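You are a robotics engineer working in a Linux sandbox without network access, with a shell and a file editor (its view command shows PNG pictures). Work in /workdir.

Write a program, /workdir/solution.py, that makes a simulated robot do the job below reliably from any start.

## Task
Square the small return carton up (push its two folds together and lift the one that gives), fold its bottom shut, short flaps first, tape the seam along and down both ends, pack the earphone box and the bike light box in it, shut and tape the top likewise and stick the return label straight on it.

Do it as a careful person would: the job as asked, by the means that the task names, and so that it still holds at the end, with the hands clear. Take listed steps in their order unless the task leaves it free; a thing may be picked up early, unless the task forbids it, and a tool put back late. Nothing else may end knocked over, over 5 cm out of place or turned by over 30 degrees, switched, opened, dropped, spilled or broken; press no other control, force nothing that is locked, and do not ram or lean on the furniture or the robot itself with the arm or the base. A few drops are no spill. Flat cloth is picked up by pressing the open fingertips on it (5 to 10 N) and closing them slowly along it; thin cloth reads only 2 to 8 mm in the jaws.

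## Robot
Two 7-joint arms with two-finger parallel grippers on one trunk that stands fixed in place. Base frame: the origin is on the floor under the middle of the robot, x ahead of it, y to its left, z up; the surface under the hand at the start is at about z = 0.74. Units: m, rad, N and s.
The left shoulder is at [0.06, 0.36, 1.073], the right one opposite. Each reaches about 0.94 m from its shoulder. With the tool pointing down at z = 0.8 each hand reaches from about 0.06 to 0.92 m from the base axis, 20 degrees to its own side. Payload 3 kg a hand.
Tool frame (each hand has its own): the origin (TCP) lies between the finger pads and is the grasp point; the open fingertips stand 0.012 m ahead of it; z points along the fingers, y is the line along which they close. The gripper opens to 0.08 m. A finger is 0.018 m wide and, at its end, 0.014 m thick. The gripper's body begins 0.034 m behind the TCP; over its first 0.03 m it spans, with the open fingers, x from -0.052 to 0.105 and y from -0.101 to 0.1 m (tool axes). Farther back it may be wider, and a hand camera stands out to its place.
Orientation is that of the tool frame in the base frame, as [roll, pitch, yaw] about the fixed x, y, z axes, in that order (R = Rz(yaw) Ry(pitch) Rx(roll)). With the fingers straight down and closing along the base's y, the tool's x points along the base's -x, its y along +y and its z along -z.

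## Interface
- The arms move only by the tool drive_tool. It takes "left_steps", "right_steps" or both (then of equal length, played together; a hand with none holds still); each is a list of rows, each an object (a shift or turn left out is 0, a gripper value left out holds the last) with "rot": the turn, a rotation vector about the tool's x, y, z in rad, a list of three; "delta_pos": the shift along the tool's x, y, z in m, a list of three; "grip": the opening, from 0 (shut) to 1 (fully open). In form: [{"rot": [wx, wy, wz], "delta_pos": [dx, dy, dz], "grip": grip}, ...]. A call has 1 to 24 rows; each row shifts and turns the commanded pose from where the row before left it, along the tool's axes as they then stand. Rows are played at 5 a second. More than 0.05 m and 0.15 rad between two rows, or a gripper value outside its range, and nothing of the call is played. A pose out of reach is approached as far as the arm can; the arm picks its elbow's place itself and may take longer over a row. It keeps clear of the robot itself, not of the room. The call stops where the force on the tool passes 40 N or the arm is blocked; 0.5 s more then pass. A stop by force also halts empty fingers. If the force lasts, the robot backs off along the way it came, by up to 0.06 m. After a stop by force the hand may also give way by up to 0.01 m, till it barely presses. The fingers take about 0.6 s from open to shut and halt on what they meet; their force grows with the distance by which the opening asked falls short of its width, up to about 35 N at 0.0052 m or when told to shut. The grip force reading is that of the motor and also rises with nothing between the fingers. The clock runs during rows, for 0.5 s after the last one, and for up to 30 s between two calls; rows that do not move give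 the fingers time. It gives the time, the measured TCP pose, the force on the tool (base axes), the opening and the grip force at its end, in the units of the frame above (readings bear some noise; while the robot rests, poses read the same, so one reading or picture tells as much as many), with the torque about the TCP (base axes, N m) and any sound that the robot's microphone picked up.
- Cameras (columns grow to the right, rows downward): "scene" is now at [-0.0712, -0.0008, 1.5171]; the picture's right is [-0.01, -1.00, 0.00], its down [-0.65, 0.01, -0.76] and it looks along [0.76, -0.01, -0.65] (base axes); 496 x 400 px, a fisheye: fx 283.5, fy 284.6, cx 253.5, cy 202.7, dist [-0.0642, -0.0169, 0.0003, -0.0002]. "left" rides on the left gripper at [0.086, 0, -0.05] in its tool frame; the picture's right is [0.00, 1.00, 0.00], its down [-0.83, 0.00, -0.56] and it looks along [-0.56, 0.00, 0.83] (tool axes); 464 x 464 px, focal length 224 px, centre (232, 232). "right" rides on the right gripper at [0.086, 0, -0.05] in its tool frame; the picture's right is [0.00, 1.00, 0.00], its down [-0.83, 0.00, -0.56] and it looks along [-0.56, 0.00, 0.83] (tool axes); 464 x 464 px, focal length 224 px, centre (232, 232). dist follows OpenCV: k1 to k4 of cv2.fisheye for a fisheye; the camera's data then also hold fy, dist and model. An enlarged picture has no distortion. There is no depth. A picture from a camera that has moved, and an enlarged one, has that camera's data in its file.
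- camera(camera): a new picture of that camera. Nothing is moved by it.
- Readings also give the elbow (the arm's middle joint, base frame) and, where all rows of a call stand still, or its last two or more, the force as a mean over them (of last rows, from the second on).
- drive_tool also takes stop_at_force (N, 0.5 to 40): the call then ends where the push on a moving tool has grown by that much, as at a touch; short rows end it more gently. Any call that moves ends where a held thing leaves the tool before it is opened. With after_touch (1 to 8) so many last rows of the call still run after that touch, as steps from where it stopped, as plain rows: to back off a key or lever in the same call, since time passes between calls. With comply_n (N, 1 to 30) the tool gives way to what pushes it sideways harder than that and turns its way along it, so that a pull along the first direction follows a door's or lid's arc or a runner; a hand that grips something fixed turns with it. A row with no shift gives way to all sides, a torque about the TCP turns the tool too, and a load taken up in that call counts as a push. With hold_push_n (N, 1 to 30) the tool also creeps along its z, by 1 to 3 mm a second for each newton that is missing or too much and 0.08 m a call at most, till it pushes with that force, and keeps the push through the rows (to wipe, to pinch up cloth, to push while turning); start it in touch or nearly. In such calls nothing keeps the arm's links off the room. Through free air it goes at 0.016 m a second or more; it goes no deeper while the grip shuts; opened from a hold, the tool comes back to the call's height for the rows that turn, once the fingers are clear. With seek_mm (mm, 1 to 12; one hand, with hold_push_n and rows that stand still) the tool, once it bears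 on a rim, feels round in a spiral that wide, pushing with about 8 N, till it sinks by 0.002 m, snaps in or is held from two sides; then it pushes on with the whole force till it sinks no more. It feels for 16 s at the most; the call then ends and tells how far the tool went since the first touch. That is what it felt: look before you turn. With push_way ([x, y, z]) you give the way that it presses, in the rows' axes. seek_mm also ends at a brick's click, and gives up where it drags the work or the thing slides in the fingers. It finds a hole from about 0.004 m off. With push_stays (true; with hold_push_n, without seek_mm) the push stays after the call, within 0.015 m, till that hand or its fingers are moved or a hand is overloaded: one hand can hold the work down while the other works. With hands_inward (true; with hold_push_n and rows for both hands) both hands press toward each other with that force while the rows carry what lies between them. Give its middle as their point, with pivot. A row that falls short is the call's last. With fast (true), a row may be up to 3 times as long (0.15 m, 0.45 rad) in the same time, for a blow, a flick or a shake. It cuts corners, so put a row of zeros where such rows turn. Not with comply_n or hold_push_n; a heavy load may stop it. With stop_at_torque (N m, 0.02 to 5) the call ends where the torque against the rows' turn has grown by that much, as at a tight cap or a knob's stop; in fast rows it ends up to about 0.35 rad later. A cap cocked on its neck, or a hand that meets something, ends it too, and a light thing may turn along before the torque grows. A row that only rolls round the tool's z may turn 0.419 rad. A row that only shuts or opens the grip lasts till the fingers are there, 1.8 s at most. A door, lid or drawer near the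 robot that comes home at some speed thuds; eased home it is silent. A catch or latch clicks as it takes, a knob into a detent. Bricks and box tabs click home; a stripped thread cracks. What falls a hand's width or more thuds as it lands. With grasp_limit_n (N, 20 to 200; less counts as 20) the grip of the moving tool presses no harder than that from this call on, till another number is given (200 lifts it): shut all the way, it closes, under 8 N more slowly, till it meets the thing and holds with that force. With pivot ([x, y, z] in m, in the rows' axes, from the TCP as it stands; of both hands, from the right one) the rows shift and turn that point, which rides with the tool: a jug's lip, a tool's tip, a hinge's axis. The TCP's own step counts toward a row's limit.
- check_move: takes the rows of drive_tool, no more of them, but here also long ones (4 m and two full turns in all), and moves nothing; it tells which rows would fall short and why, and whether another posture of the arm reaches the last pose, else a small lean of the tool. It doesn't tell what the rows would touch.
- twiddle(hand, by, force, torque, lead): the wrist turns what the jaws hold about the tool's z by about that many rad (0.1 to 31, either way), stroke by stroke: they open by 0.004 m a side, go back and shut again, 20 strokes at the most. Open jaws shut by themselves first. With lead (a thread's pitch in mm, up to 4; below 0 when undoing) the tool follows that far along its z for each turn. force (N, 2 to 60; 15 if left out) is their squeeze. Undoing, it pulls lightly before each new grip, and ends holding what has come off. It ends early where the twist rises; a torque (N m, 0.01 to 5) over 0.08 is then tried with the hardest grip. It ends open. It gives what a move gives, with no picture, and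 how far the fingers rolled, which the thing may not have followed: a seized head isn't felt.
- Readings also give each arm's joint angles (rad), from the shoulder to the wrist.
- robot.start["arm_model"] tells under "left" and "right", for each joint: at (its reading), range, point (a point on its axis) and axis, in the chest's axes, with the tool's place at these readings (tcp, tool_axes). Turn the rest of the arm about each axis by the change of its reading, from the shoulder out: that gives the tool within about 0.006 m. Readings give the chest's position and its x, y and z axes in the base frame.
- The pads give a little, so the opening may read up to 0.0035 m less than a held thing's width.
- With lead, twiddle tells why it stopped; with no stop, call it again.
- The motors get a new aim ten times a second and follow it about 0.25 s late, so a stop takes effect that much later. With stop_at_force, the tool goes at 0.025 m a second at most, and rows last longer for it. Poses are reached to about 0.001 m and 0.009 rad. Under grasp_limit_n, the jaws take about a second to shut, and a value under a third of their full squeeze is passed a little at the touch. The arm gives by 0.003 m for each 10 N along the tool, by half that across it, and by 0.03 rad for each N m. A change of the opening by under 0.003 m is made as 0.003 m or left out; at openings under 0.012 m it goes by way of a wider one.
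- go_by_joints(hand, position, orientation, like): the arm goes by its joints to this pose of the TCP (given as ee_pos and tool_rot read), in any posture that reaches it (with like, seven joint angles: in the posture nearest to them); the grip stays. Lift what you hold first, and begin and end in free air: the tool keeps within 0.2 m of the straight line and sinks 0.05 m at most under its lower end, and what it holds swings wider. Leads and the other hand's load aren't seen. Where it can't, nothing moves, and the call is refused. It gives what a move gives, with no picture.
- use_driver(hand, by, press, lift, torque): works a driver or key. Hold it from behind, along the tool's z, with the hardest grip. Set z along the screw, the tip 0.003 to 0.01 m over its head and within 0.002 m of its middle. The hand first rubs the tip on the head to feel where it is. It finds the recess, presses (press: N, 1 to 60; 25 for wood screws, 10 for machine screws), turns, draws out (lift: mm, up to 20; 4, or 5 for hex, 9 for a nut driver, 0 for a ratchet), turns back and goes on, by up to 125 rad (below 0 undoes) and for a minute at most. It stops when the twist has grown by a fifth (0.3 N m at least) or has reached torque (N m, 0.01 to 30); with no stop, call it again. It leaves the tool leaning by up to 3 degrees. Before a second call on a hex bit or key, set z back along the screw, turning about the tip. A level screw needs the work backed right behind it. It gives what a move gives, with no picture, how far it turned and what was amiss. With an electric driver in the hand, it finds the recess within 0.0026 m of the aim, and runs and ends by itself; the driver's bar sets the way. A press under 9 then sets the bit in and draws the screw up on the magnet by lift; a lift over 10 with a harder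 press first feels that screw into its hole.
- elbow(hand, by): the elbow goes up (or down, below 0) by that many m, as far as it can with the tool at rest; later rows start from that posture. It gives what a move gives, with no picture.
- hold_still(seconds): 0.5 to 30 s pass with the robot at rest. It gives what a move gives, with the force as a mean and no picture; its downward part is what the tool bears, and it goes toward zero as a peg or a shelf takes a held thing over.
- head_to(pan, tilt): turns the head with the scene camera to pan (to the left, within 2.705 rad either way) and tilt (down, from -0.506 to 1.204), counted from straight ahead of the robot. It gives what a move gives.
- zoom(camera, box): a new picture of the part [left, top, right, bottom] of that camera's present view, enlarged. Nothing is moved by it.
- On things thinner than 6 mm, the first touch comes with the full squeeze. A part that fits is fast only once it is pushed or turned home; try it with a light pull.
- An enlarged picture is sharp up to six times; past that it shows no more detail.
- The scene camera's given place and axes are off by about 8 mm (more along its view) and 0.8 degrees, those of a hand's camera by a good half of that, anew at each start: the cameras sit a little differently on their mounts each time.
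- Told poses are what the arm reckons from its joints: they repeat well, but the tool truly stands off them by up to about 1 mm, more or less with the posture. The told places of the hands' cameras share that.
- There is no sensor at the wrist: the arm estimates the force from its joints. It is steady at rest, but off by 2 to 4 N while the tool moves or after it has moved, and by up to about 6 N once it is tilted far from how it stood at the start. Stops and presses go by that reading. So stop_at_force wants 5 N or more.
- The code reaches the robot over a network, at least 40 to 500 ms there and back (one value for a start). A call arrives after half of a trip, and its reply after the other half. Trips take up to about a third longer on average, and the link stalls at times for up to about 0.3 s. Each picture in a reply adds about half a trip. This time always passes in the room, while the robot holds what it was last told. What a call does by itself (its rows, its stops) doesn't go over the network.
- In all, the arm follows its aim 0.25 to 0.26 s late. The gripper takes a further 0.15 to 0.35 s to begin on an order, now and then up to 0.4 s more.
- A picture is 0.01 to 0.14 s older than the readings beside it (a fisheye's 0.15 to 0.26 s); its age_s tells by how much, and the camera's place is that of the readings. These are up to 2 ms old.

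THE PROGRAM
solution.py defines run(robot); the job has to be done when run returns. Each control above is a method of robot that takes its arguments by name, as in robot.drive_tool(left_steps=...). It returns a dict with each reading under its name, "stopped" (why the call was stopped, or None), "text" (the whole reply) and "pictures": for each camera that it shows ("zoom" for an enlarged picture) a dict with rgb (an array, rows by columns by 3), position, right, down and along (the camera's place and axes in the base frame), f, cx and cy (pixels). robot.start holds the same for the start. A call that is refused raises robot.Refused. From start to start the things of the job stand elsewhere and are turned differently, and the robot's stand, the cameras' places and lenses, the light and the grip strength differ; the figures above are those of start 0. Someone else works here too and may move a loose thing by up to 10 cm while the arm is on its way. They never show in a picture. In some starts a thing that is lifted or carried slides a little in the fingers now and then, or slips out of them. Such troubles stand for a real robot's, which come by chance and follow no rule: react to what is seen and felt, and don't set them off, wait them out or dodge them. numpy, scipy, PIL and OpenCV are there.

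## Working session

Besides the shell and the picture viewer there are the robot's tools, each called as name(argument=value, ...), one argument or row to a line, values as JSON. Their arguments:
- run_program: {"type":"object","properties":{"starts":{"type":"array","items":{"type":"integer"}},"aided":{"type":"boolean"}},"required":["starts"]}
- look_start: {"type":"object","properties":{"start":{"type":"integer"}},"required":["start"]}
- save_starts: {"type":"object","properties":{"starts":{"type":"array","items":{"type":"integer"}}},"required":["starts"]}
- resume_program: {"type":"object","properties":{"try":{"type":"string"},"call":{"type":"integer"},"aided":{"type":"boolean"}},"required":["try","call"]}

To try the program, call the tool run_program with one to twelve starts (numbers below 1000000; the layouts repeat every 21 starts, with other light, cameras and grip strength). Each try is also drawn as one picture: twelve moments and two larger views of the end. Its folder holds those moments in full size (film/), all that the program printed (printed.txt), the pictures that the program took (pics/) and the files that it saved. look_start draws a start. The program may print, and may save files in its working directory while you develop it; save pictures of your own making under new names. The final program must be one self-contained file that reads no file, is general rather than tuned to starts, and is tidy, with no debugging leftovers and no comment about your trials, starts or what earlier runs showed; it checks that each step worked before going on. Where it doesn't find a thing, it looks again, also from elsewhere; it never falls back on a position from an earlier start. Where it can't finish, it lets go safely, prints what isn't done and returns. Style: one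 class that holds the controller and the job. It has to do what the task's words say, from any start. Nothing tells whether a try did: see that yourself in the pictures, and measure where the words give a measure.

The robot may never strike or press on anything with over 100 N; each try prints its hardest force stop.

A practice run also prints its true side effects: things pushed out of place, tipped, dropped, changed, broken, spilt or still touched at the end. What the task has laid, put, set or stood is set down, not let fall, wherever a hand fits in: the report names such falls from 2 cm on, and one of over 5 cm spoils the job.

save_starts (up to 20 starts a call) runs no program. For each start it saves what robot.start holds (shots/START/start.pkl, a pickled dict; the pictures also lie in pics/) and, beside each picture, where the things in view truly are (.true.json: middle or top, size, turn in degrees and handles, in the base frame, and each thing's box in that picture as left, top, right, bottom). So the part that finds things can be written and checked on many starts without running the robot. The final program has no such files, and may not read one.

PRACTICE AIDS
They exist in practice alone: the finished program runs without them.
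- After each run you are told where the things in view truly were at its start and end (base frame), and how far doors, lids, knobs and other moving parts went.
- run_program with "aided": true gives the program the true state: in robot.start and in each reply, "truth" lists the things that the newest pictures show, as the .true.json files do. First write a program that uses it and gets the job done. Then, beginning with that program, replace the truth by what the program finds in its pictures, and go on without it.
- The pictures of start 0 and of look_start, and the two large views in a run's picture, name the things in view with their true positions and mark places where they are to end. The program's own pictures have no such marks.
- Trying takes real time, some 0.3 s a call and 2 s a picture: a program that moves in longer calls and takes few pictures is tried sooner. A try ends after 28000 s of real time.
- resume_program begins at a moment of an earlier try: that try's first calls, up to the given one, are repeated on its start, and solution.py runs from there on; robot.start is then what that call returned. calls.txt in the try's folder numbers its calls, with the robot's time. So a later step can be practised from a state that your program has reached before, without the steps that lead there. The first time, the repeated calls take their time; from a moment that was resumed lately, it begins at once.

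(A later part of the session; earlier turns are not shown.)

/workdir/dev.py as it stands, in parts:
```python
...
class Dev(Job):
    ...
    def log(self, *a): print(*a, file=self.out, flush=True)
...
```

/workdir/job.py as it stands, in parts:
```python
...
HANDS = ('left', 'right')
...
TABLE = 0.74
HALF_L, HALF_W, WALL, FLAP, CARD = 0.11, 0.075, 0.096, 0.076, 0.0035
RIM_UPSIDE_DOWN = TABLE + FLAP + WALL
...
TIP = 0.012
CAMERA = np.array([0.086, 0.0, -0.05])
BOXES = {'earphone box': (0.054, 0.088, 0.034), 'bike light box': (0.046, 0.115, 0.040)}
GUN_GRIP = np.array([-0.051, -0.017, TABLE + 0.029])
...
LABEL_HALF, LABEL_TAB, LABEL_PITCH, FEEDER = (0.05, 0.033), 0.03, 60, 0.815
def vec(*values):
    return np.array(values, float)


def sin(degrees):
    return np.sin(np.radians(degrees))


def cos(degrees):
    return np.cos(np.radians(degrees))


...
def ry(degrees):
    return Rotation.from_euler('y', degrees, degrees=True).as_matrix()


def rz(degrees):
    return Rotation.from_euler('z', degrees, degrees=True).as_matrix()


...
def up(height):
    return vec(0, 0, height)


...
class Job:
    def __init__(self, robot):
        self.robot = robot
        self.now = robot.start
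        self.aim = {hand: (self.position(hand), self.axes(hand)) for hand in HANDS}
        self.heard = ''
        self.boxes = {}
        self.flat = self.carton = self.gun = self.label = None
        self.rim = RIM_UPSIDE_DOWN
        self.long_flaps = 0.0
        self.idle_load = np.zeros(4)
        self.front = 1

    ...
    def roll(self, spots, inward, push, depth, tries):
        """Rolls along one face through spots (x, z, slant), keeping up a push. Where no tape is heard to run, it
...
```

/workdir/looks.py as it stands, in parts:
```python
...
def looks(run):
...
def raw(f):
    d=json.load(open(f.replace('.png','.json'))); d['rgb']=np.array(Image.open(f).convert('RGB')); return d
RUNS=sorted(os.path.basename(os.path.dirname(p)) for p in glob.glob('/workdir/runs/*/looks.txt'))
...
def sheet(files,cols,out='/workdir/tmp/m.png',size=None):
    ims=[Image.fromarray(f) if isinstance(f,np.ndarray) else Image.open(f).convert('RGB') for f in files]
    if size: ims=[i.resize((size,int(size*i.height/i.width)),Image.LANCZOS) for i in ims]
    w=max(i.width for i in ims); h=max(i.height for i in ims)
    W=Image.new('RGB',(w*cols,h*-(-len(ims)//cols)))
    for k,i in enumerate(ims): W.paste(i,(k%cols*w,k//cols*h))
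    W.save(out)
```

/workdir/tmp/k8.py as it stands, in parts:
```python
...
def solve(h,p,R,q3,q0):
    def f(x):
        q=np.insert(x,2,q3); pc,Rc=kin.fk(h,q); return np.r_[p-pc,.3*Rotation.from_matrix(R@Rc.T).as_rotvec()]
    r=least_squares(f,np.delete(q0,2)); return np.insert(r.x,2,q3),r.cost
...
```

```bash
cd /workdir && cat > see.py <<'E'
from job import *

CONTRAST = {'card': 0.15, 'earphone box': 1.0, 'bike light box': 0.8, 'gun': 1.1, 'label': 0.9}


def block(xs, ys, zs):
    return np.array([(x, y, z) for x in xs for y in ys for z in zs], float)


def span(half, middle=0.0):
    return middle - half, middle + half


def placed(solids, x, y, yaw, z=0.0):
    return [solid @ rz(yaw).T + vec(x, y, z) for solid in solids]


def sleeve(shear, lower, upper):
    """The carton's walls and flaps about its middle. Flap angles run: left, right, near, far."""
    solids = []
    slant = 90 - shear
    for (turn, half, out, drop), low, high in zip(((90, HALF_L, HALF_W, 0.0), (-90, HALF_L, HALF_W, 0.0),
                                                   (180, HALF_W, HALF_L, 0.004), (0, HALF_W, HALF_L, 0.004)), lower, upper):
        panels = [block((0, CARD), span(half + CARD / 2), span(WALL / 2 - drop / 2))]
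        for side, angle in ((-1, low), (1, high)):
            flap = block((0, CARD), span(half - SLOT), (0, FLAP)) @ ry(-angle).T + up(WALL / 2 - drop)
            panels.append(flap * vec(1, 1, side))
        solids += [(panel + vec(out, 0, 0)) @ rz(turn).T for panel in panels]
    return [solid @ np.array([[1, 0, 0], [cos(slant), sin(slant), 0], [0, 0, 1]]) for solid in solids]
SLOT = 0.002


def standing_shape(rim):
    def shape(x, y, yaw, shear, *flaps):
        return placed(sleeve(shear, [0 if rim == RIM_UPSIDE_DOWN else 90] * 4, flaps), x, y, yaw, rim - WALL / 2)
    return shape


def lying_shape(x, y, yaw, shear):
    turn = np.array([[0, 0, 1], [1, 0, 0], [0, 1, 0]])
    return placed([solid @ turn.T for solid in sleeve(shear, [0] * 4, [0] * 4)], x, y, yaw, TABLE + CARD + HALF_W * cos(shear))


def flat_shape(x, y, yaw):
    return placed([block(span(FLAP + WALL / 2), span(HALF_L + HALF_W - 0.002), (TABLE, TABLE + 0.009))], x, y, yaw)


def box_shape(size):
    return lambda x, y, yaw: placed([block(span(size[1] / 2), span(size[0] / 2), (TABLE, TABLE + size[2]))], x, y, yaw)


def label_shape(x, y, yaw):
    return placed([block(span(LABEL_HALF[0]), span(LABEL_HALF[1]), (FEEDER,))], x, y, yaw)


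def pads(opening):
    return [block((-0.009, 0.009), (side * opening / 2, side * (opening / 2 + 0.008)), (-0.007, TIP)) for side in (1, -1)]


def project(picture, points):
    local = (points - picture['position']) @ picture['axes']
    return picture['centre'] + picture['f'] * local[..., :2] / np.maximum(local[..., 2:], 1e-3)


def sample(image, pixels, outside=np.nan):
    flat = pixels.reshape(-1, pixels.shape[-2], 2).astype(np.float32)
    return cv2.remap(image, flat, None, cv2.INTER_LINEAR, borderValue=outside).reshape(pixels.shape[:-1])


def cover(picture, solids):
    mask = np.zeros(picture['rgb'].shape[:2], np.float32)
    for solid in solids:
        hull = cv2.convexHull(np.clip(project(picture, solid), -3000, 3000).astype(np.float32))
        cv2.fillConvexPoly(mask, np.round(hull * 16).astype(np.int32), 1.0, shift=4)
    return mask


def grid(z, step):
    xs, ys = np.meshgrid(np.arange(0.45, 1.06, step), np.arange(-0.66, 0.68, step), indexing='ij')
    return np.dstack([xs, ys, np.full_like(xs, z)])


def likeness(picture, kind, solids=()):
    """How much each pixel has the colour of a kind of thing: 0 for the table's colour, 1 for the thing's."""
    r, g, b = np.log(cv2.GaussianBlur(picture['rgb'].astype(np.float32), (0, 0), 0.6) + 3).transpose(2, 0, 1)
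    tint = {'card': g - b, 'earphone box': b - np.maximum(r, g), 'bike light box': g - np.maximum(r, b), 'gun': r - g,
            'label': np.minimum(g, b)}[kind]
    spots = project(picture, grid(TABLE, 0.01)[12:50, 20:122])
    bare = sample(cover(picture, solids), spots) == 0
    table = sample(cv2.blur(tint, (5, 5)), spots)[bare]
    return (tint - (np.median(table) if table.size else np.median(tint))) / CONTRAST[kind]


def outline(picture, solids, piece):
    """Pieces of the solids' common outline, as weights on their corners, with outward normals and lengths."""
    corners = np.vstack(solids)
    pixels = project(picture, corners)
    weights, chords, first = [], [], 0
    for solid in solids:
        hull = first + cv2.convexHull(pixels[first:first + len(solid)].astype(np.float32), returnPoints=False)[:, 0]
        first += len(solid)
        for i, j in zip(hull, np.roll(hull, -1)):
            count = int(np.linalg.norm(corners[j] - corners[i]) / piece + 0.6)
            for share in (np.arange(count) + 0.5) / max(count, 1):
                weights.append(np.bincount([i, j], [1 - share, share], len(corners)))
                chords.append((pixels[j] - pixels[i]) / count)
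    weights, chords = np.array(weights), np.array(chords)
    normals = chords[:, ::-1] * vec(1, -1) / (np.linalg.norm(chords, axis=1, keepdims=True) + 1e-9)
    beyond = project(picture, weights @ corners) + 2 * normals
    free = sample(cover(picture, solids), beyond[None])[0] < 0.1
    return weights[free], normals[free], chords[free]


def edges(picture, image, points, normals, chords, reach):
    """Where the image falls from inside to outside near points of an outline, in metres outward; and by how much."""
    scale = picture['f'] / ((points - picture['position']) @ picture['axes'][:, 2])
    across, along = np.linspace(-reach, reach, 41), np.linspace(-0.45, 0.45, 9)
    pixels = (project(picture, points)[:, None, None] + normals[:, None, None] * (scale[:, None] * across)[..., None, None]
              + chords[:, None, None] * along[:, None])
    profile = np.clip(np.nan_to_num(sample(image, pixels)).mean(2), -0.3, 1.3)
    sums = np.cumsum(profile - 0.5, 1)
    best = np.clip(sums.argmax(1), 6, 33)
    near = np.take_along_axis(profile, best[:, None] + np.arange(-6, 8), 1)
    inner, outer = near[:, :4].mean(1), near[:, -4:].mean(1)
    fine = np.clip((near - outer[:, None]) / np.maximum(inner - outer, 0.2)[:, None], 0, 1).sum(1) - 6.5
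    return (best + fine - 20) * reach / 20, (inner - outer) * (best == sums.argmax(1)), scale


def fit(pictures, images, shape, guess, spread, reaches=(0.04, 0.03, 0.02, 0.012, 0.008, 0.006, 0.006), piece=0.012):
    """Adjusts a shape's values till its outline lies on the edges in the pictures. Also gives the share that does."""
    values, spread = np.array(guess, float), np.array(spread, float)
    for reach in reaches:
        solids = shape(*values)
        corners = np.vstack(solids)
        nudged = [np.vstack(shape(*(values + 1e-3 * step))) for step in np.diag(spread)]
        slopes, misses, strengths = [], [], []
        for picture, image in zip(pictures, images):
            weights, normals, chords = outline(picture, solids, piece)
            if len(weights):
                miss, strength, scale = edges(picture, image, weights @ corners, normals, chords, reach)
                moves = [project(picture, weights @ other) - project(picture, weights @ corners) for other in nudged]
                slopes.append((np.array(moves) * normals).sum(2).T / scale[:, None] / 1e-3)
                misses.append(miss)
                strengths.append(strength)
        if not slopes:
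            return values, 0.0
        slope, miss, strength = np.vstack(slopes), np.concatenate(misses), np.concatenate(strengths)
        change = np.zeros(len(values))
        for width in (1.0, 0.5, 0.3, 0.2, 0.15):
            weight = np.clip(strength - 0.2, 0, 0.5) / ((width * reach) ** 2 + (miss - slope @ change) ** 2)
            change = np.linalg.solve(slope.T * weight @ slope + np.eye(len(values)), slope.T * weight @ miss - (values - guess) / spread)
        values += change * spread
    return values, np.mean((strength > 0.3) & (abs(miss - slope @ change) < reach / 3))


def spot(picture, kind, shape, z, period):
    """The place and turn on a level where a shape's plan matches a picture best, and how well."""
    step = 0.004
    points = grid(z, step)
    plan = np.nan_to_num(np.clip(sample(likeness(picture, kind), project(picture, points)), 0, 1))
    best = (-1.0,)
    for yaw in np.arange(-period / 2, period / 2, 5):
        mask = np.zeros((131, 131), np.uint8)
        for solid in shape(0, 0, yaw):
            cv2.fillConvexPoly(mask, cv2.convexHull(np.round(solid[:, 1::-1] / step + 65).astype(np.int32)), 1)
        ring = cv2.dilate(mask, np.ones((9, 9))) - mask
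        score = cv2.filter2D(plan, -1, mask / mask.sum() - ring / ring.sum(), borderType=cv2.BORDER_CONSTANT)
        where = np.unravel_index(score.argmax(), score.shape)
        best = max(best, (score[where], *points[where][:2], yaw))
    return vec(*best[1:]), best[0]
E
cat > tv.py <<'E'
from looks import *
from see import *
import time
np.set_printoptions(precision=1,suppress=True,linewidth=200)
def load(r,cam,mount=None):
    p=raw(r['files'][cam]); p['position']=np.array(p['position']); p['axes']=np.array([p['right'],p['down'],p['along']]).T; p['centre']=vec(p['cx'],p['cy'])-.5
    if cam!='scene':
        p['tool']=(np.array(r['now'][cam+'_ee_pos']),Rotation.from_euler('xyz',r['now'][cam+'_tool_rot']).as_matrix()); p['open']=r['now'][cam+'_grip_width']
        if mount is not None:
            A=p['tool'][1]; p['position']=p['position']+A@mount[:3]; p['axes']=A@Rotation.from_rotvec(mount[3:],degrees=True).as_matrix()@A.T@p['axes']
    return p
def calib(p,pads=pads):
    o,A=p['tool']; cam=(p['position']-o)@A
    def shape(*m): return [o+((s-cam-vec(*m[:3]))@Rotation.from_rotvec(m[3:],degrees=True).as_matrix()+cam)@A.T for s in pads(p['open'])]
    lum=cv2.GaussianBlur(p['rgb'].astype(np.float32).mean(2),(0,0),.5)
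    dark=np.percentile(lum[cover(p,shape(*[0]*6))>0],30)
    im=(2.6-lum/dark)/1.6
    v,q=fit([p],[im],shape,[0]*6,[.004]*3+[.3]*3,(.012,.008,.005,.003,.002,.002),.003)
    return v,q,shape
def draw(p,solids,box=None,k=2):
    im=cv2.resize(p['rgb'],None,fx=k,fy=k,interpolation=cv2.INTER_CUBIC); im=(255*(im/255.)**.7).astype(np.uint8)
    w,n,c=outline(p,solids,.003); uv=(project(p,w@np.vstack(solids))+.5)*k-.5
    for u,v in uv: cv2.circle(im,(int(round(u)),int(round(v))),0,(0,255,255),-1)
    return im if box is None else im[box[1]*k:box[3]*k,box[0]*k:box[2]*k]
if __name__=='__main__':
    F=[]
    for run in RUNS:
        L=[r for r in looks(run) if r['tag'].endswith('130')][:8]
        for h in HANDS:
            R=[calib(load(r,h)) for r in L]; V=np.array([v for v,q,s in R])*vec(1e3,1e3,1e3,10,10,10)
            print(run,h,np.median(V,0),V.std(0),np.array([q for v,q,s in R])*100)
        if len(F)<4: F.append(draw(load(L[3],h),R[3][2](*R[3][0]),(80,280,390,380),4))
    sheet(F,1)
E
python3 tv.py
```

```text
060_start0 left [-7.1  1.4  0.3  1.1 -0.4 -0.8] [0.1 0.2 0.1 0.3 0.1 0.3] [65.  66.7 65.  65.  70.  66.7 70.  63.3]
060_start0 right [ 1.2  0.4 -8.9  1.  -1.  -0.8] [0.3 0.2 1.  0.2 0.2 0.1] [60.  63.3 43.3 56.7 56.7 56.7 56.7 58.3]
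060_start13 left [-3.6  0.8 -4.4  1.3 -0.5 -0.7] [0.1 0.1 0.2 0.2 0.1 0.1] [61.7 61.7 61.7 65.  61.7 65. ]
060_start13 right [ 0.7  1.4 -0.4  3.  -0.5 -1.6] [0.1 0.2 0.1 0.2 0.1 0.1] [61.7 61.7 43.3 53.3 53.3 53.3]
060_start16 left [-6.1 -3.6  1.5  3.8 -0.4 -1.2] [0.2 0.1 0.2 0.2 0.1 0.1] [61.7 56.7 60.  63.3 61.7 61.7 61.7 60. ]
060_start16 right [-3.5  0.7 -3.3 -0.5 -0.4  0.1] [0.1 0.2 0.2 0.2 0.1 0.2] [61.7 66.7 46.7 53.3 55.  55.  53.3 56.7]
060_start18 left [-8.1  1.4  7.2 -4.9 -0.1  1.9] [0.2 0.1 0.1 0.3 0.1 0.1] [60.  60.  58.3 56.7 56.7 56.7]
060_start18 right [ 4.4 -3.4 -4.5  0.8 -0.3  0.1] [0.2 0.1 0.2 0.5 0.2 0.2] [66.7 63.3 43.3 53.3 43.3 48.3]
060_start2 left [-3.7 -2.7  1.5 -1.8 -0.4  1.3] [0.2 0.2 0.2 0.3 0.  0.2] [61.7 61.7 63.3 60.  60.  60.  58.3 56.7]
060_start2 right [-2.2  0.5  1.7 -1.3  0.2  0.4] [0.1 0.2 0.1 0.3 0.1 0.2] [58.3 61.7 50.  50.  56.7 53.3 55.  53.3]
060_start4 left [-1.  -3.2 -3.6  2.5 -0.3 -0.9] [0.2 0.1 0.2 0.2 0.1 0.1] [61.7 63.3 68.3 68.3 70.  68.3 71.7 65. ]
060_start4 right [-2.4  2.6 -1.5 -0.9 -0.3  0.1] [0.2 0.2 0.2 0.4 0.1 0.1] [65.  65.  46.7 50.  45.  45.  45.  43.3]
060_start6 left [-6.5  1.   5.3 -0.4  0.   0.2] [0.2 0.2 0.2 0.3 0.1 0.1] [60.  60.  60.  65.  58.3 58.3 58.3 61.7]
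060_start6 right [-0.5 -0.8 -2.5  2.4 -0.8 -1.1] [0.1 0.1 0.1 0.2 0.1 0.1] [63.3 63.3 46.7 53.3 50.  51.7 53.3 48.3]
060_start9 left [-7.  -2.5  1.1 -0.  -0.2  0.3] [0.2 0.1 0.2 0.2 0.1 0.1] [61.7 63.3 63.3 61.7 61.7 63.3 60.  61.7]
060_start9 right [-0.7 -1.7 -6.4 -0.2 -0.6  0.3] [0.1 0.2 0.8 0.2 0.  0.1] [60.  66.7 43.3 56.7 56.7 60.  55.  60. ]
```

View /workdir/tmp/m.png

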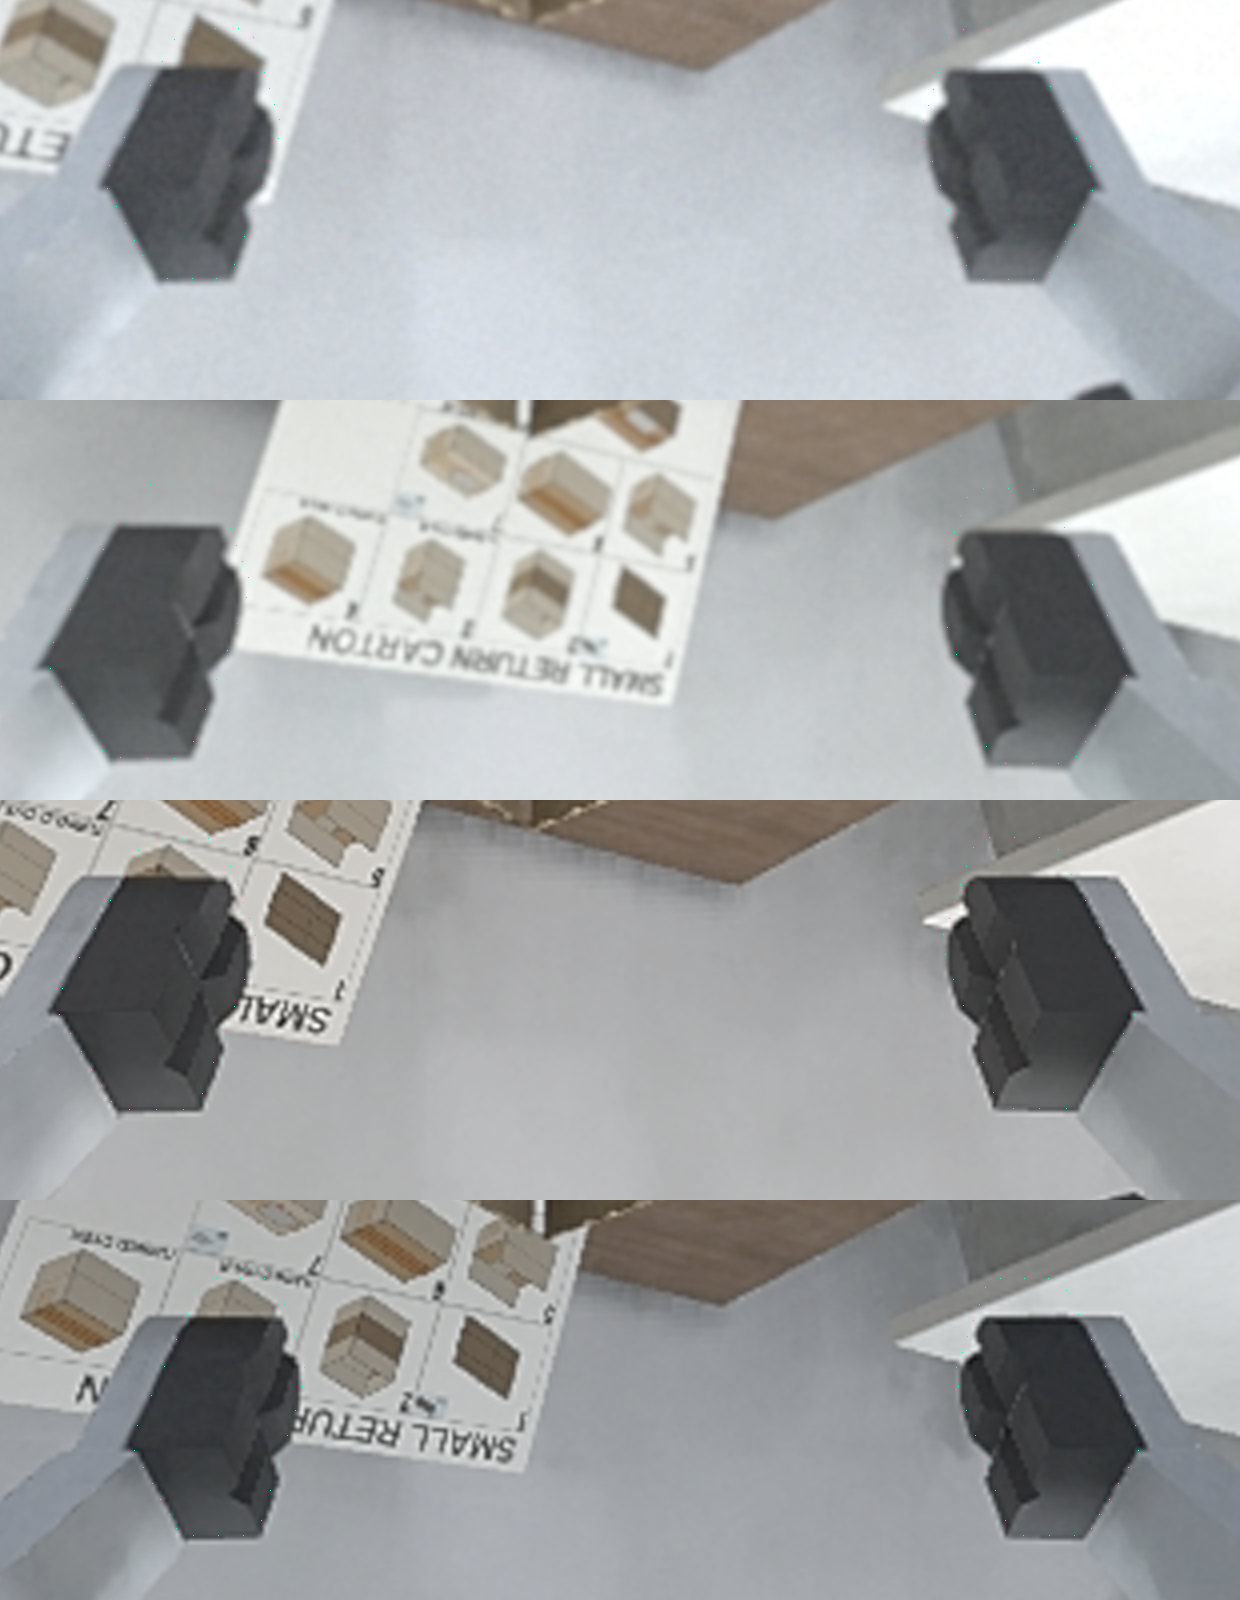

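```bash
cd /workdir && ls && wc -l job.py see.py dev.py x.py looks.py tv.py && sed -n 1,330p job.py
```

```text
base.py
dev.py
el.sh
exp.py
exp0.py
job.py
kin.py
last.sh
lg.sh
looks.py
lr.sh
mk.sh
mk2.py
mont.py
pics
runs
see.py
shots
solution.py
sq.py
start0
tmp
tv.py
vis.py
x.py
  865 job.py
  170 see.py
  119 dev.py
   70 x.py
   25 looks.py
   33 tv.py
 1282 total
"""Builds, packs, tapes and labels the small return carton with two arms."""
import numpy as np
import cv2
from scipy.spatial.transform import Rotation

HANDS = ('left', 'right')
SIDE = {'left': 1, 'right': -1}
HOME = {'left': [-0.13, -0.36, 0.0, 2.25, 0.0, 1.27, -0.13], 'right': [0.33, -0.37, -0.17, 2.25, -0.06, 1.27, 0.18]}
TABLE = 0.74
HALF_L, HALF_W, WALL, FLAP, CARD = 0.11, 0.075, 0.096, 0.076, 0.0035
RIM_UPSIDE_DOWN = TABLE + FLAP + WALL
RIM_UPRIGHT = TABLE + CARD + WALL
TIP = 0.012
CAMERA = np.array([0.086, 0.0, -0.05])
BOXES = {'earphone box': (0.054, 0.088, 0.034), 'bike light box': (0.046, 0.115, 0.040)}
GUN_GRIP = np.array([-0.051, -0.017, TABLE + 0.029])
UPRIGHT = np.array([[0.0, 1, 0], [0, 0, 1], [1, 0, 0]])
ROLLER = np.array([-0.191, -0.0345, 0.0])
ROLLER_R = 0.011
TAIL = 0.056
LABEL_HALF, LABEL_TAB, LABEL_PITCH, FEEDER = (0.05, 0.033), 0.03, 60, 0.815


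def vec(*values):
    return np.array(values, float)


def sin(degrees):
    return np.sin(np.radians(degrees))


def cos(degrees):
    return np.cos(np.radians(degrees))


def rx(degrees):
    return Rotation.from_euler('x', degrees, degrees=True).as_matrix()


def ry(degrees):
    return Rotation.from_euler('y', degrees, degrees=True).as_matrix()


def rz(degrees):
    return Rotation.from_euler('z', degrees, degrees=True).as_matrix()


def wrap(angle, period=360.0, middle=0.0):
    return (angle - middle + period / 2) % period - period / 2 + middle


def down(camera_side, tilt=0.0):
    """Fingers down, the hand camera toward an azimuth and raised by a tilt."""
    return rz(camera_side) @ np.diag([1.0, -1.0, -1.0]) @ ry(tilt)


def up(height):
    return vec(0, 0, height)


class Trouble(Exception):
    """A step did not work."""


class Place:
    """A frame on the table: a point and a turn about the vertical."""

    def __init__(self, x, y, yaw, z=0.0):
        self.origin, self.yaw, self.axes = vec(x, y, z), yaw, rz(yaw)

    def point(self, p):
        return self.origin + np.asarray(p, float) @ self.axes.T

    def local(self, p):
        return (np.asarray(p, float) - self.origin) @ self.axes

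    def pose(self, p, axes, opening=None):
        return self.point(p), self.axes @ axes, opening


class Job:
    def __init__(self, robot):
        self.robot = robot
        self.now = robot.start
        self.aim = {hand: (self.position(hand), self.axes(hand)) for hand in HANDS}
        self.heard = ''
        self.boxes = {}
        self.flat = self.carton = self.gun = self.label = None
        self.rim = RIM_UPSIDE_DOWN
        self.long_flaps = 0.0
        self.idle_load = np.zeros(4)
        self.front = 1

    # ---------------------------------------------------------------- motion

    def position(self, hand):
        return np.array(self.now[hand + '_ee_pos'], float)

    def axes(self, hand):
        return Rotation.from_euler('xyz', self.now[hand + '_tool_rot']).as_matrix()

    def force(self, hand):
        return np.array(self.now.get(hand + '_mean force') or self.now[hand + '_ft_force'], float)

    def opening(self, hand):
        return self.now[hand + '_grip_width']

    def note(self, reply):
        self.now = reply
        self.heard += ' '.join(line for line in reply['text'].splitlines() if line.startswith('heard'))
        return reply

    def resync(self, hand):
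        self.aim[hand] = (self.position(hand), self.axes(hand))

    def plan(self, paths, step, turn):
        """Cuts way points (position, axes, opening) into rows; also gives the aim after each row."""
        rows, aims = {hand: [] for hand in paths}, {hand: [] for hand in paths}
        last = {hand: self.aim[hand] for hand in paths}
        for k in range(max(len(path) for path in paths.values())):
            legs, count = {}, 1
            for hand, path in paths.items():
                p, axes, opening = (tuple(path[min(k, len(path) - 1)]) + (None, None))[:3]
                shift = (last[hand][0] if p is None else p) - last[hand][0]
                spin = np.zeros(3) if axes is None else Rotation.from_matrix(last[hand][1].T @ axes).as_rotvec()
                legs[hand] = shift, spin, opening
                count = max(count, int(np.ceil(max(np.linalg.norm(shift) / step, np.linalg.norm(spin) / turn) - 1e-6)))
            for hand, (shift, spin, opening) in legs.items():
                for _ in range(count):
                    p, axes = last[hand]
                    row = {'delta_pos': (axes.T @ shift / count).tolist(), 'rot': (spin / count).tolist()}
                    if opening is not None:
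                        row['grip'] = float(np.clip(opening / 0.08, 0, 1))
                    last[hand] = p + shift / count, axes @ Rotation.from_rotvec(spin / count).as_matrix()
                    rows[hand].append(row)
                    aims[hand].append(last[hand])
        return rows, aims

    def move(self, left=None, right=None, step=0.04, turn=0.14, rest=0, **options):
        """Moves one hand or both through way points. A row that falls short is made up for once."""
        paths = {hand: way if isinstance(way, list) else [way]
                 for hand, way in zip(HANDS, (left, right)) if way is not None}
        rows, aims = self.plan(paths, step, turn)
        for hand in paths:
            rows[hand] += [{'delta_pos': [0.0, 0.0, 0.0]}] * rest
            aims[hand] += aims[hand][-1:] * rest
        total = len(next(iter(rows.values())))
        size = -(-total // -(-total // 24))
        for first in range(0, total, size):
            steps = {hand + '_steps': rows[hand][first:first + size] for hand in paths}
            resting = {hand: (self.position(hand), self.axes(hand)) for hand in HANDS if hand not in paths}
            reply = self.note(self.robot.drive_tool(**steps, **options))
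            short = [hand for hand in paths if hand + ' hand out of reach' in reply['text']]
            for hand in paths:
                self.aim[hand] = aims[hand][min(first + size, total) - 1]
                if reply['stopped'] or hand in short:
                    self.resync(hand)
            if reply['stopped']:
                self.aim.update(resting)
                raise Trouble(reply['stopped'])
            if short:
                miss = max(np.linalg.norm(self.position(hand) - aims[hand][-1][0]) for hand in short)
                if miss > 0.01:
                    raise Trouble('the %s hand cannot reach its aim' % short[0])
                return

    @staticmethod
    def through(ways):
        return {hand: [way[hand] for way in ways] for hand in HANDS}

    def go(self, hand, *ways, **options):
        self.move(**{hand: list(ways)}, **options)

    def shift(self, hand, by, **options):
        self.go(hand, (self.aim[hand][0] + by,), **options)

    def jump(self, hand, pose, like):
        """Goes to a pose by the joints, in the posture nearest to the given one."""
        turn = Rotation.from_matrix(pose[1] @ ry(1e-3)).as_euler('xyz')
        try:
            reply = self.note(self.robot.go_by_joints(hand=hand, position=pose[0].tolist(),
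                                                      orientation=turn.tolist(), like=list(like)))
        except self.robot.Refused:
            return self.go(hand, pose[:2], step=0.03, turn=0.08)
        self.aim[hand] = pose[:2]
        if reply['stopped']:
            self.resync(hand)
            raise Trouble(reply['stopped'])

    def grip(self, hand, opening, limit=None):
        options = {} if limit is None else {'grasp_limit_n': limit}
        self.note(self.robot.drive_tool(**{hand + '_steps': [{'grip': opening / 0.08}]}, **options))

    def wait(self, seconds):
        self.note(self.robot.hold_still(seconds=seconds))

    @staticmethod
    def parked(hand, camera_side=180):
        return vec(0.5, 0.3 * SIDE[hand], 1.16), down(camera_side)

    def park(self, *hands):
        """Takes hands straight up and then out of the head camera's view of the table."""
        paths = {}
        for hand in hands:
            p = self.aim[hand][0]
            paths[hand] = [(vec(p[0], p[1], max(p[2], self.rim + 0.11)),), self.parked(hand)]
        self.move(**paths)
        for hand in hands:
            if abs(self.now[hand + '_joint angles'][2] - HOME[hand][2]) > 0.15:
                self.jump(hand, self.parked(hand), HOME[hand])

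    @staticmethod
    def viewing(target, azimuth, distance, slant=42):
        """The pose of a hand whose camera sees a point from an azimuth, slanting from the vertical, clear of the fingers."""
        axes = down(azimuth, 26 - slant)
        return target + distance * rz(azimuth) @ vec(sin(slant), 0, cos(slant)) - axes @ CAMERA, axes, 0.08

    def let_go(self):
        """Opens the hands, draws them back along their fingers and parks them."""
        for hand in HANDS:
            self.resync(hand)
            p, axes = self.aim[hand]
            if np.linalg.norm(p - self.parked(hand)[0]) < 0.01:
                continue
            self.grip(hand, min(0.08, self.opening(hand) + 0.03))
            back = p - 0.06 * axes[:, 2]
            self.go(hand, (back,), (vec(back[0], back[1], max(back[2], 1.04)),), step=0.025)
            self.jump(hand, self.parked(hand), HOME[hand])

    def persist(self, action, *args, tries=4):
        """Does something; after a mishap it lets go and begins again."""
        for _ in range(tries - 1):
            try:
                return action(*args)
            except Trouble as trouble:
                print('once more, because:', trouble)
                self.let_go()
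        return action(*args)

    # ---------------------------------------------------------------- boxes

    def box_grip(self, name, tilt):
        """The grip on a box from above, leaning as far as the reach needs; and the lean along the box."""
        box = self.boxes[name]
        away = box.origin[:2] - vec(0.06, 0.36)
        bearing = np.degrees(np.arctan2(away[1], away[0]))
        side = wrap(box.yaw, 180, bearing + 72)
        if tilt is None:
            lean = np.clip((np.linalg.norm(away) - 0.765) / 0.0042, 0, 28)
            tilt, across, depth = lean * cos(side - bearing), lean * sin(side - bearing), 0.008
        else:
            across, depth = 0.0, -0.001
        return box.point(up(TABLE + BOXES[name][2] - depth)), down(side, tilt) @ rx(-across), tilt

    def take_box(self, name, tilt=None):
        p, axes, tilt = self.box_grip(name, tilt)
        self.go('left', (vec(0.6, 0.36, 1.0), down(100), 0.08), (p - 0.1 * axes[:, 2] * vec(1, 1, 0) + up(0.1), axes))
        self.go('left', (p - 0.045 * axes[:, 2], axes), (p, axes), step=0.02, rest=1)
        self.grip('left', 0.0, limit=20)
        if abs(self.opening('left') - BOXES[name][0]) > 0.006:
            raise Trouble('the %s is not in the hand' % name)
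        return p[2], tilt

    def set_aside(self, name):
        """Sets a box down to the left of where the carton is built, within easy reach."""
        self.find_box(name)
        row = max(0.445, self.squaring_place().origin[1] + 0.33)
        box = self.boxes[name]
        if box.origin[1] > row - 0.03 and box.origin[0] < 0.79:
            return
        other = next(b.origin for n, b in self.boxes.items() if n != name)
        spots = [vec(x, row, 0) for x in (0.63, 0.76, 0.695, 0.80)]
        spot = next((s for s in spots if np.linalg.norm(s - other) > 0.125),
                    max(spots, key=lambda s: np.linalg.norm(s - other)))
        height, tilt = self.take_box(name)
        self.shift('left', up(0.02), step=0.01)
        self.shift('left', up(0.03) - 0.04 * self.aim['left'][1][:, 2] * vec(1, 1, 0), step=0.02)
        self.go('left', (spot + up(height + 0.05), down(90, tilt)))
        self.go('left', (spot + up(height + 0.001),), step=0.015, rest=1)
        self.grip('left', 0.08)
        self.shift('left', up(0.1))
        self.boxes[name] = Place(spot[0], spot[1], 90)
        self.park('left')
        self.report('staged ' + name)

    def clear_work_area(self):
        for name in sorted(BOXES, key=lambda n: self.boxes[n].origin[0]):
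            self.persist(self.set_aside, name)

    # ---------------------------------------------------------------- squaring

    def squaring_place(self):
        return Place(0.655, max(0.035, self.gun.origin[1] + 0.32), 0)

    def work_place(self):
        y = np.clip(self.gun.origin[1] + 0.205, 0.0, 0.09)
        return Place(0.64 - 0.15 * y, y, -18 + 75 * y)

    def slide_flat(self):
        """Presses on the flat carton with both hands and slides it square in front of the robot."""
        start, goal = self.flat, self.squaring_place()

        def hands(share, height, side_first=0.0):
            x, y, _ = start.origin + (goal.origin - start.origin) * vec(share, max(share, side_first), 0)
            place = Place(x, y, start.yaw + (goal.yaw - start.yaw) * share)
            return {hand: (place.point(vec(0, 0.125 * SIDE[hand], TABLE + 2 * CARD + TIP + height)),
                           down(90 * SIDE[hand]), 0.0) for hand in HANDS}

        self.move(**hands(0, 0.12))
        self.move(**hands(0, 0.015))
        self.move(**hands(0, -0.002), step=0.005, rest=2)
        self.report('pressing')
        ways = [hands(0, -0.002, 0.7 if goal.origin[1] > start.origin[1] else 0.0)]
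        ways += [hands(k, -0.002, 0.7 if goal.origin[1] > start.origin[1] else 0.0) for k in np.linspace(0.2, 1, 5)]
        self.move(**self.through(ways), step=0.012, rest=1)
        self.move(**hands(1, 0.06), step=0.02)
        self.flat = goal

    def square_up(self):
        """Pushes the two folds together, lifts the right one and bends the tube past square till it stays."""
        x, y, _ = self.flat.origin
        tube = min(y + HALF_W, 0.11)
        squeeze = 0.018

        def base(angle):
            return y + HALF_W + (tube - y - HALF_W) * np.clip((angle - 25) / 50, 0, 1)

        def right(angle, gap=0.0, height=0.0):
            hinge = vec(x, base(angle) - HALF_L - 2 * HALF_W * cos(angle), TABLE + CARD + 2 * HALF_W * sin(angle))
            return hinge + vec(0, -0.007 - gap, 0.0115 + height), down(-90, np.interp(angle, [84, 88], [-5, 0])), 0.055
```

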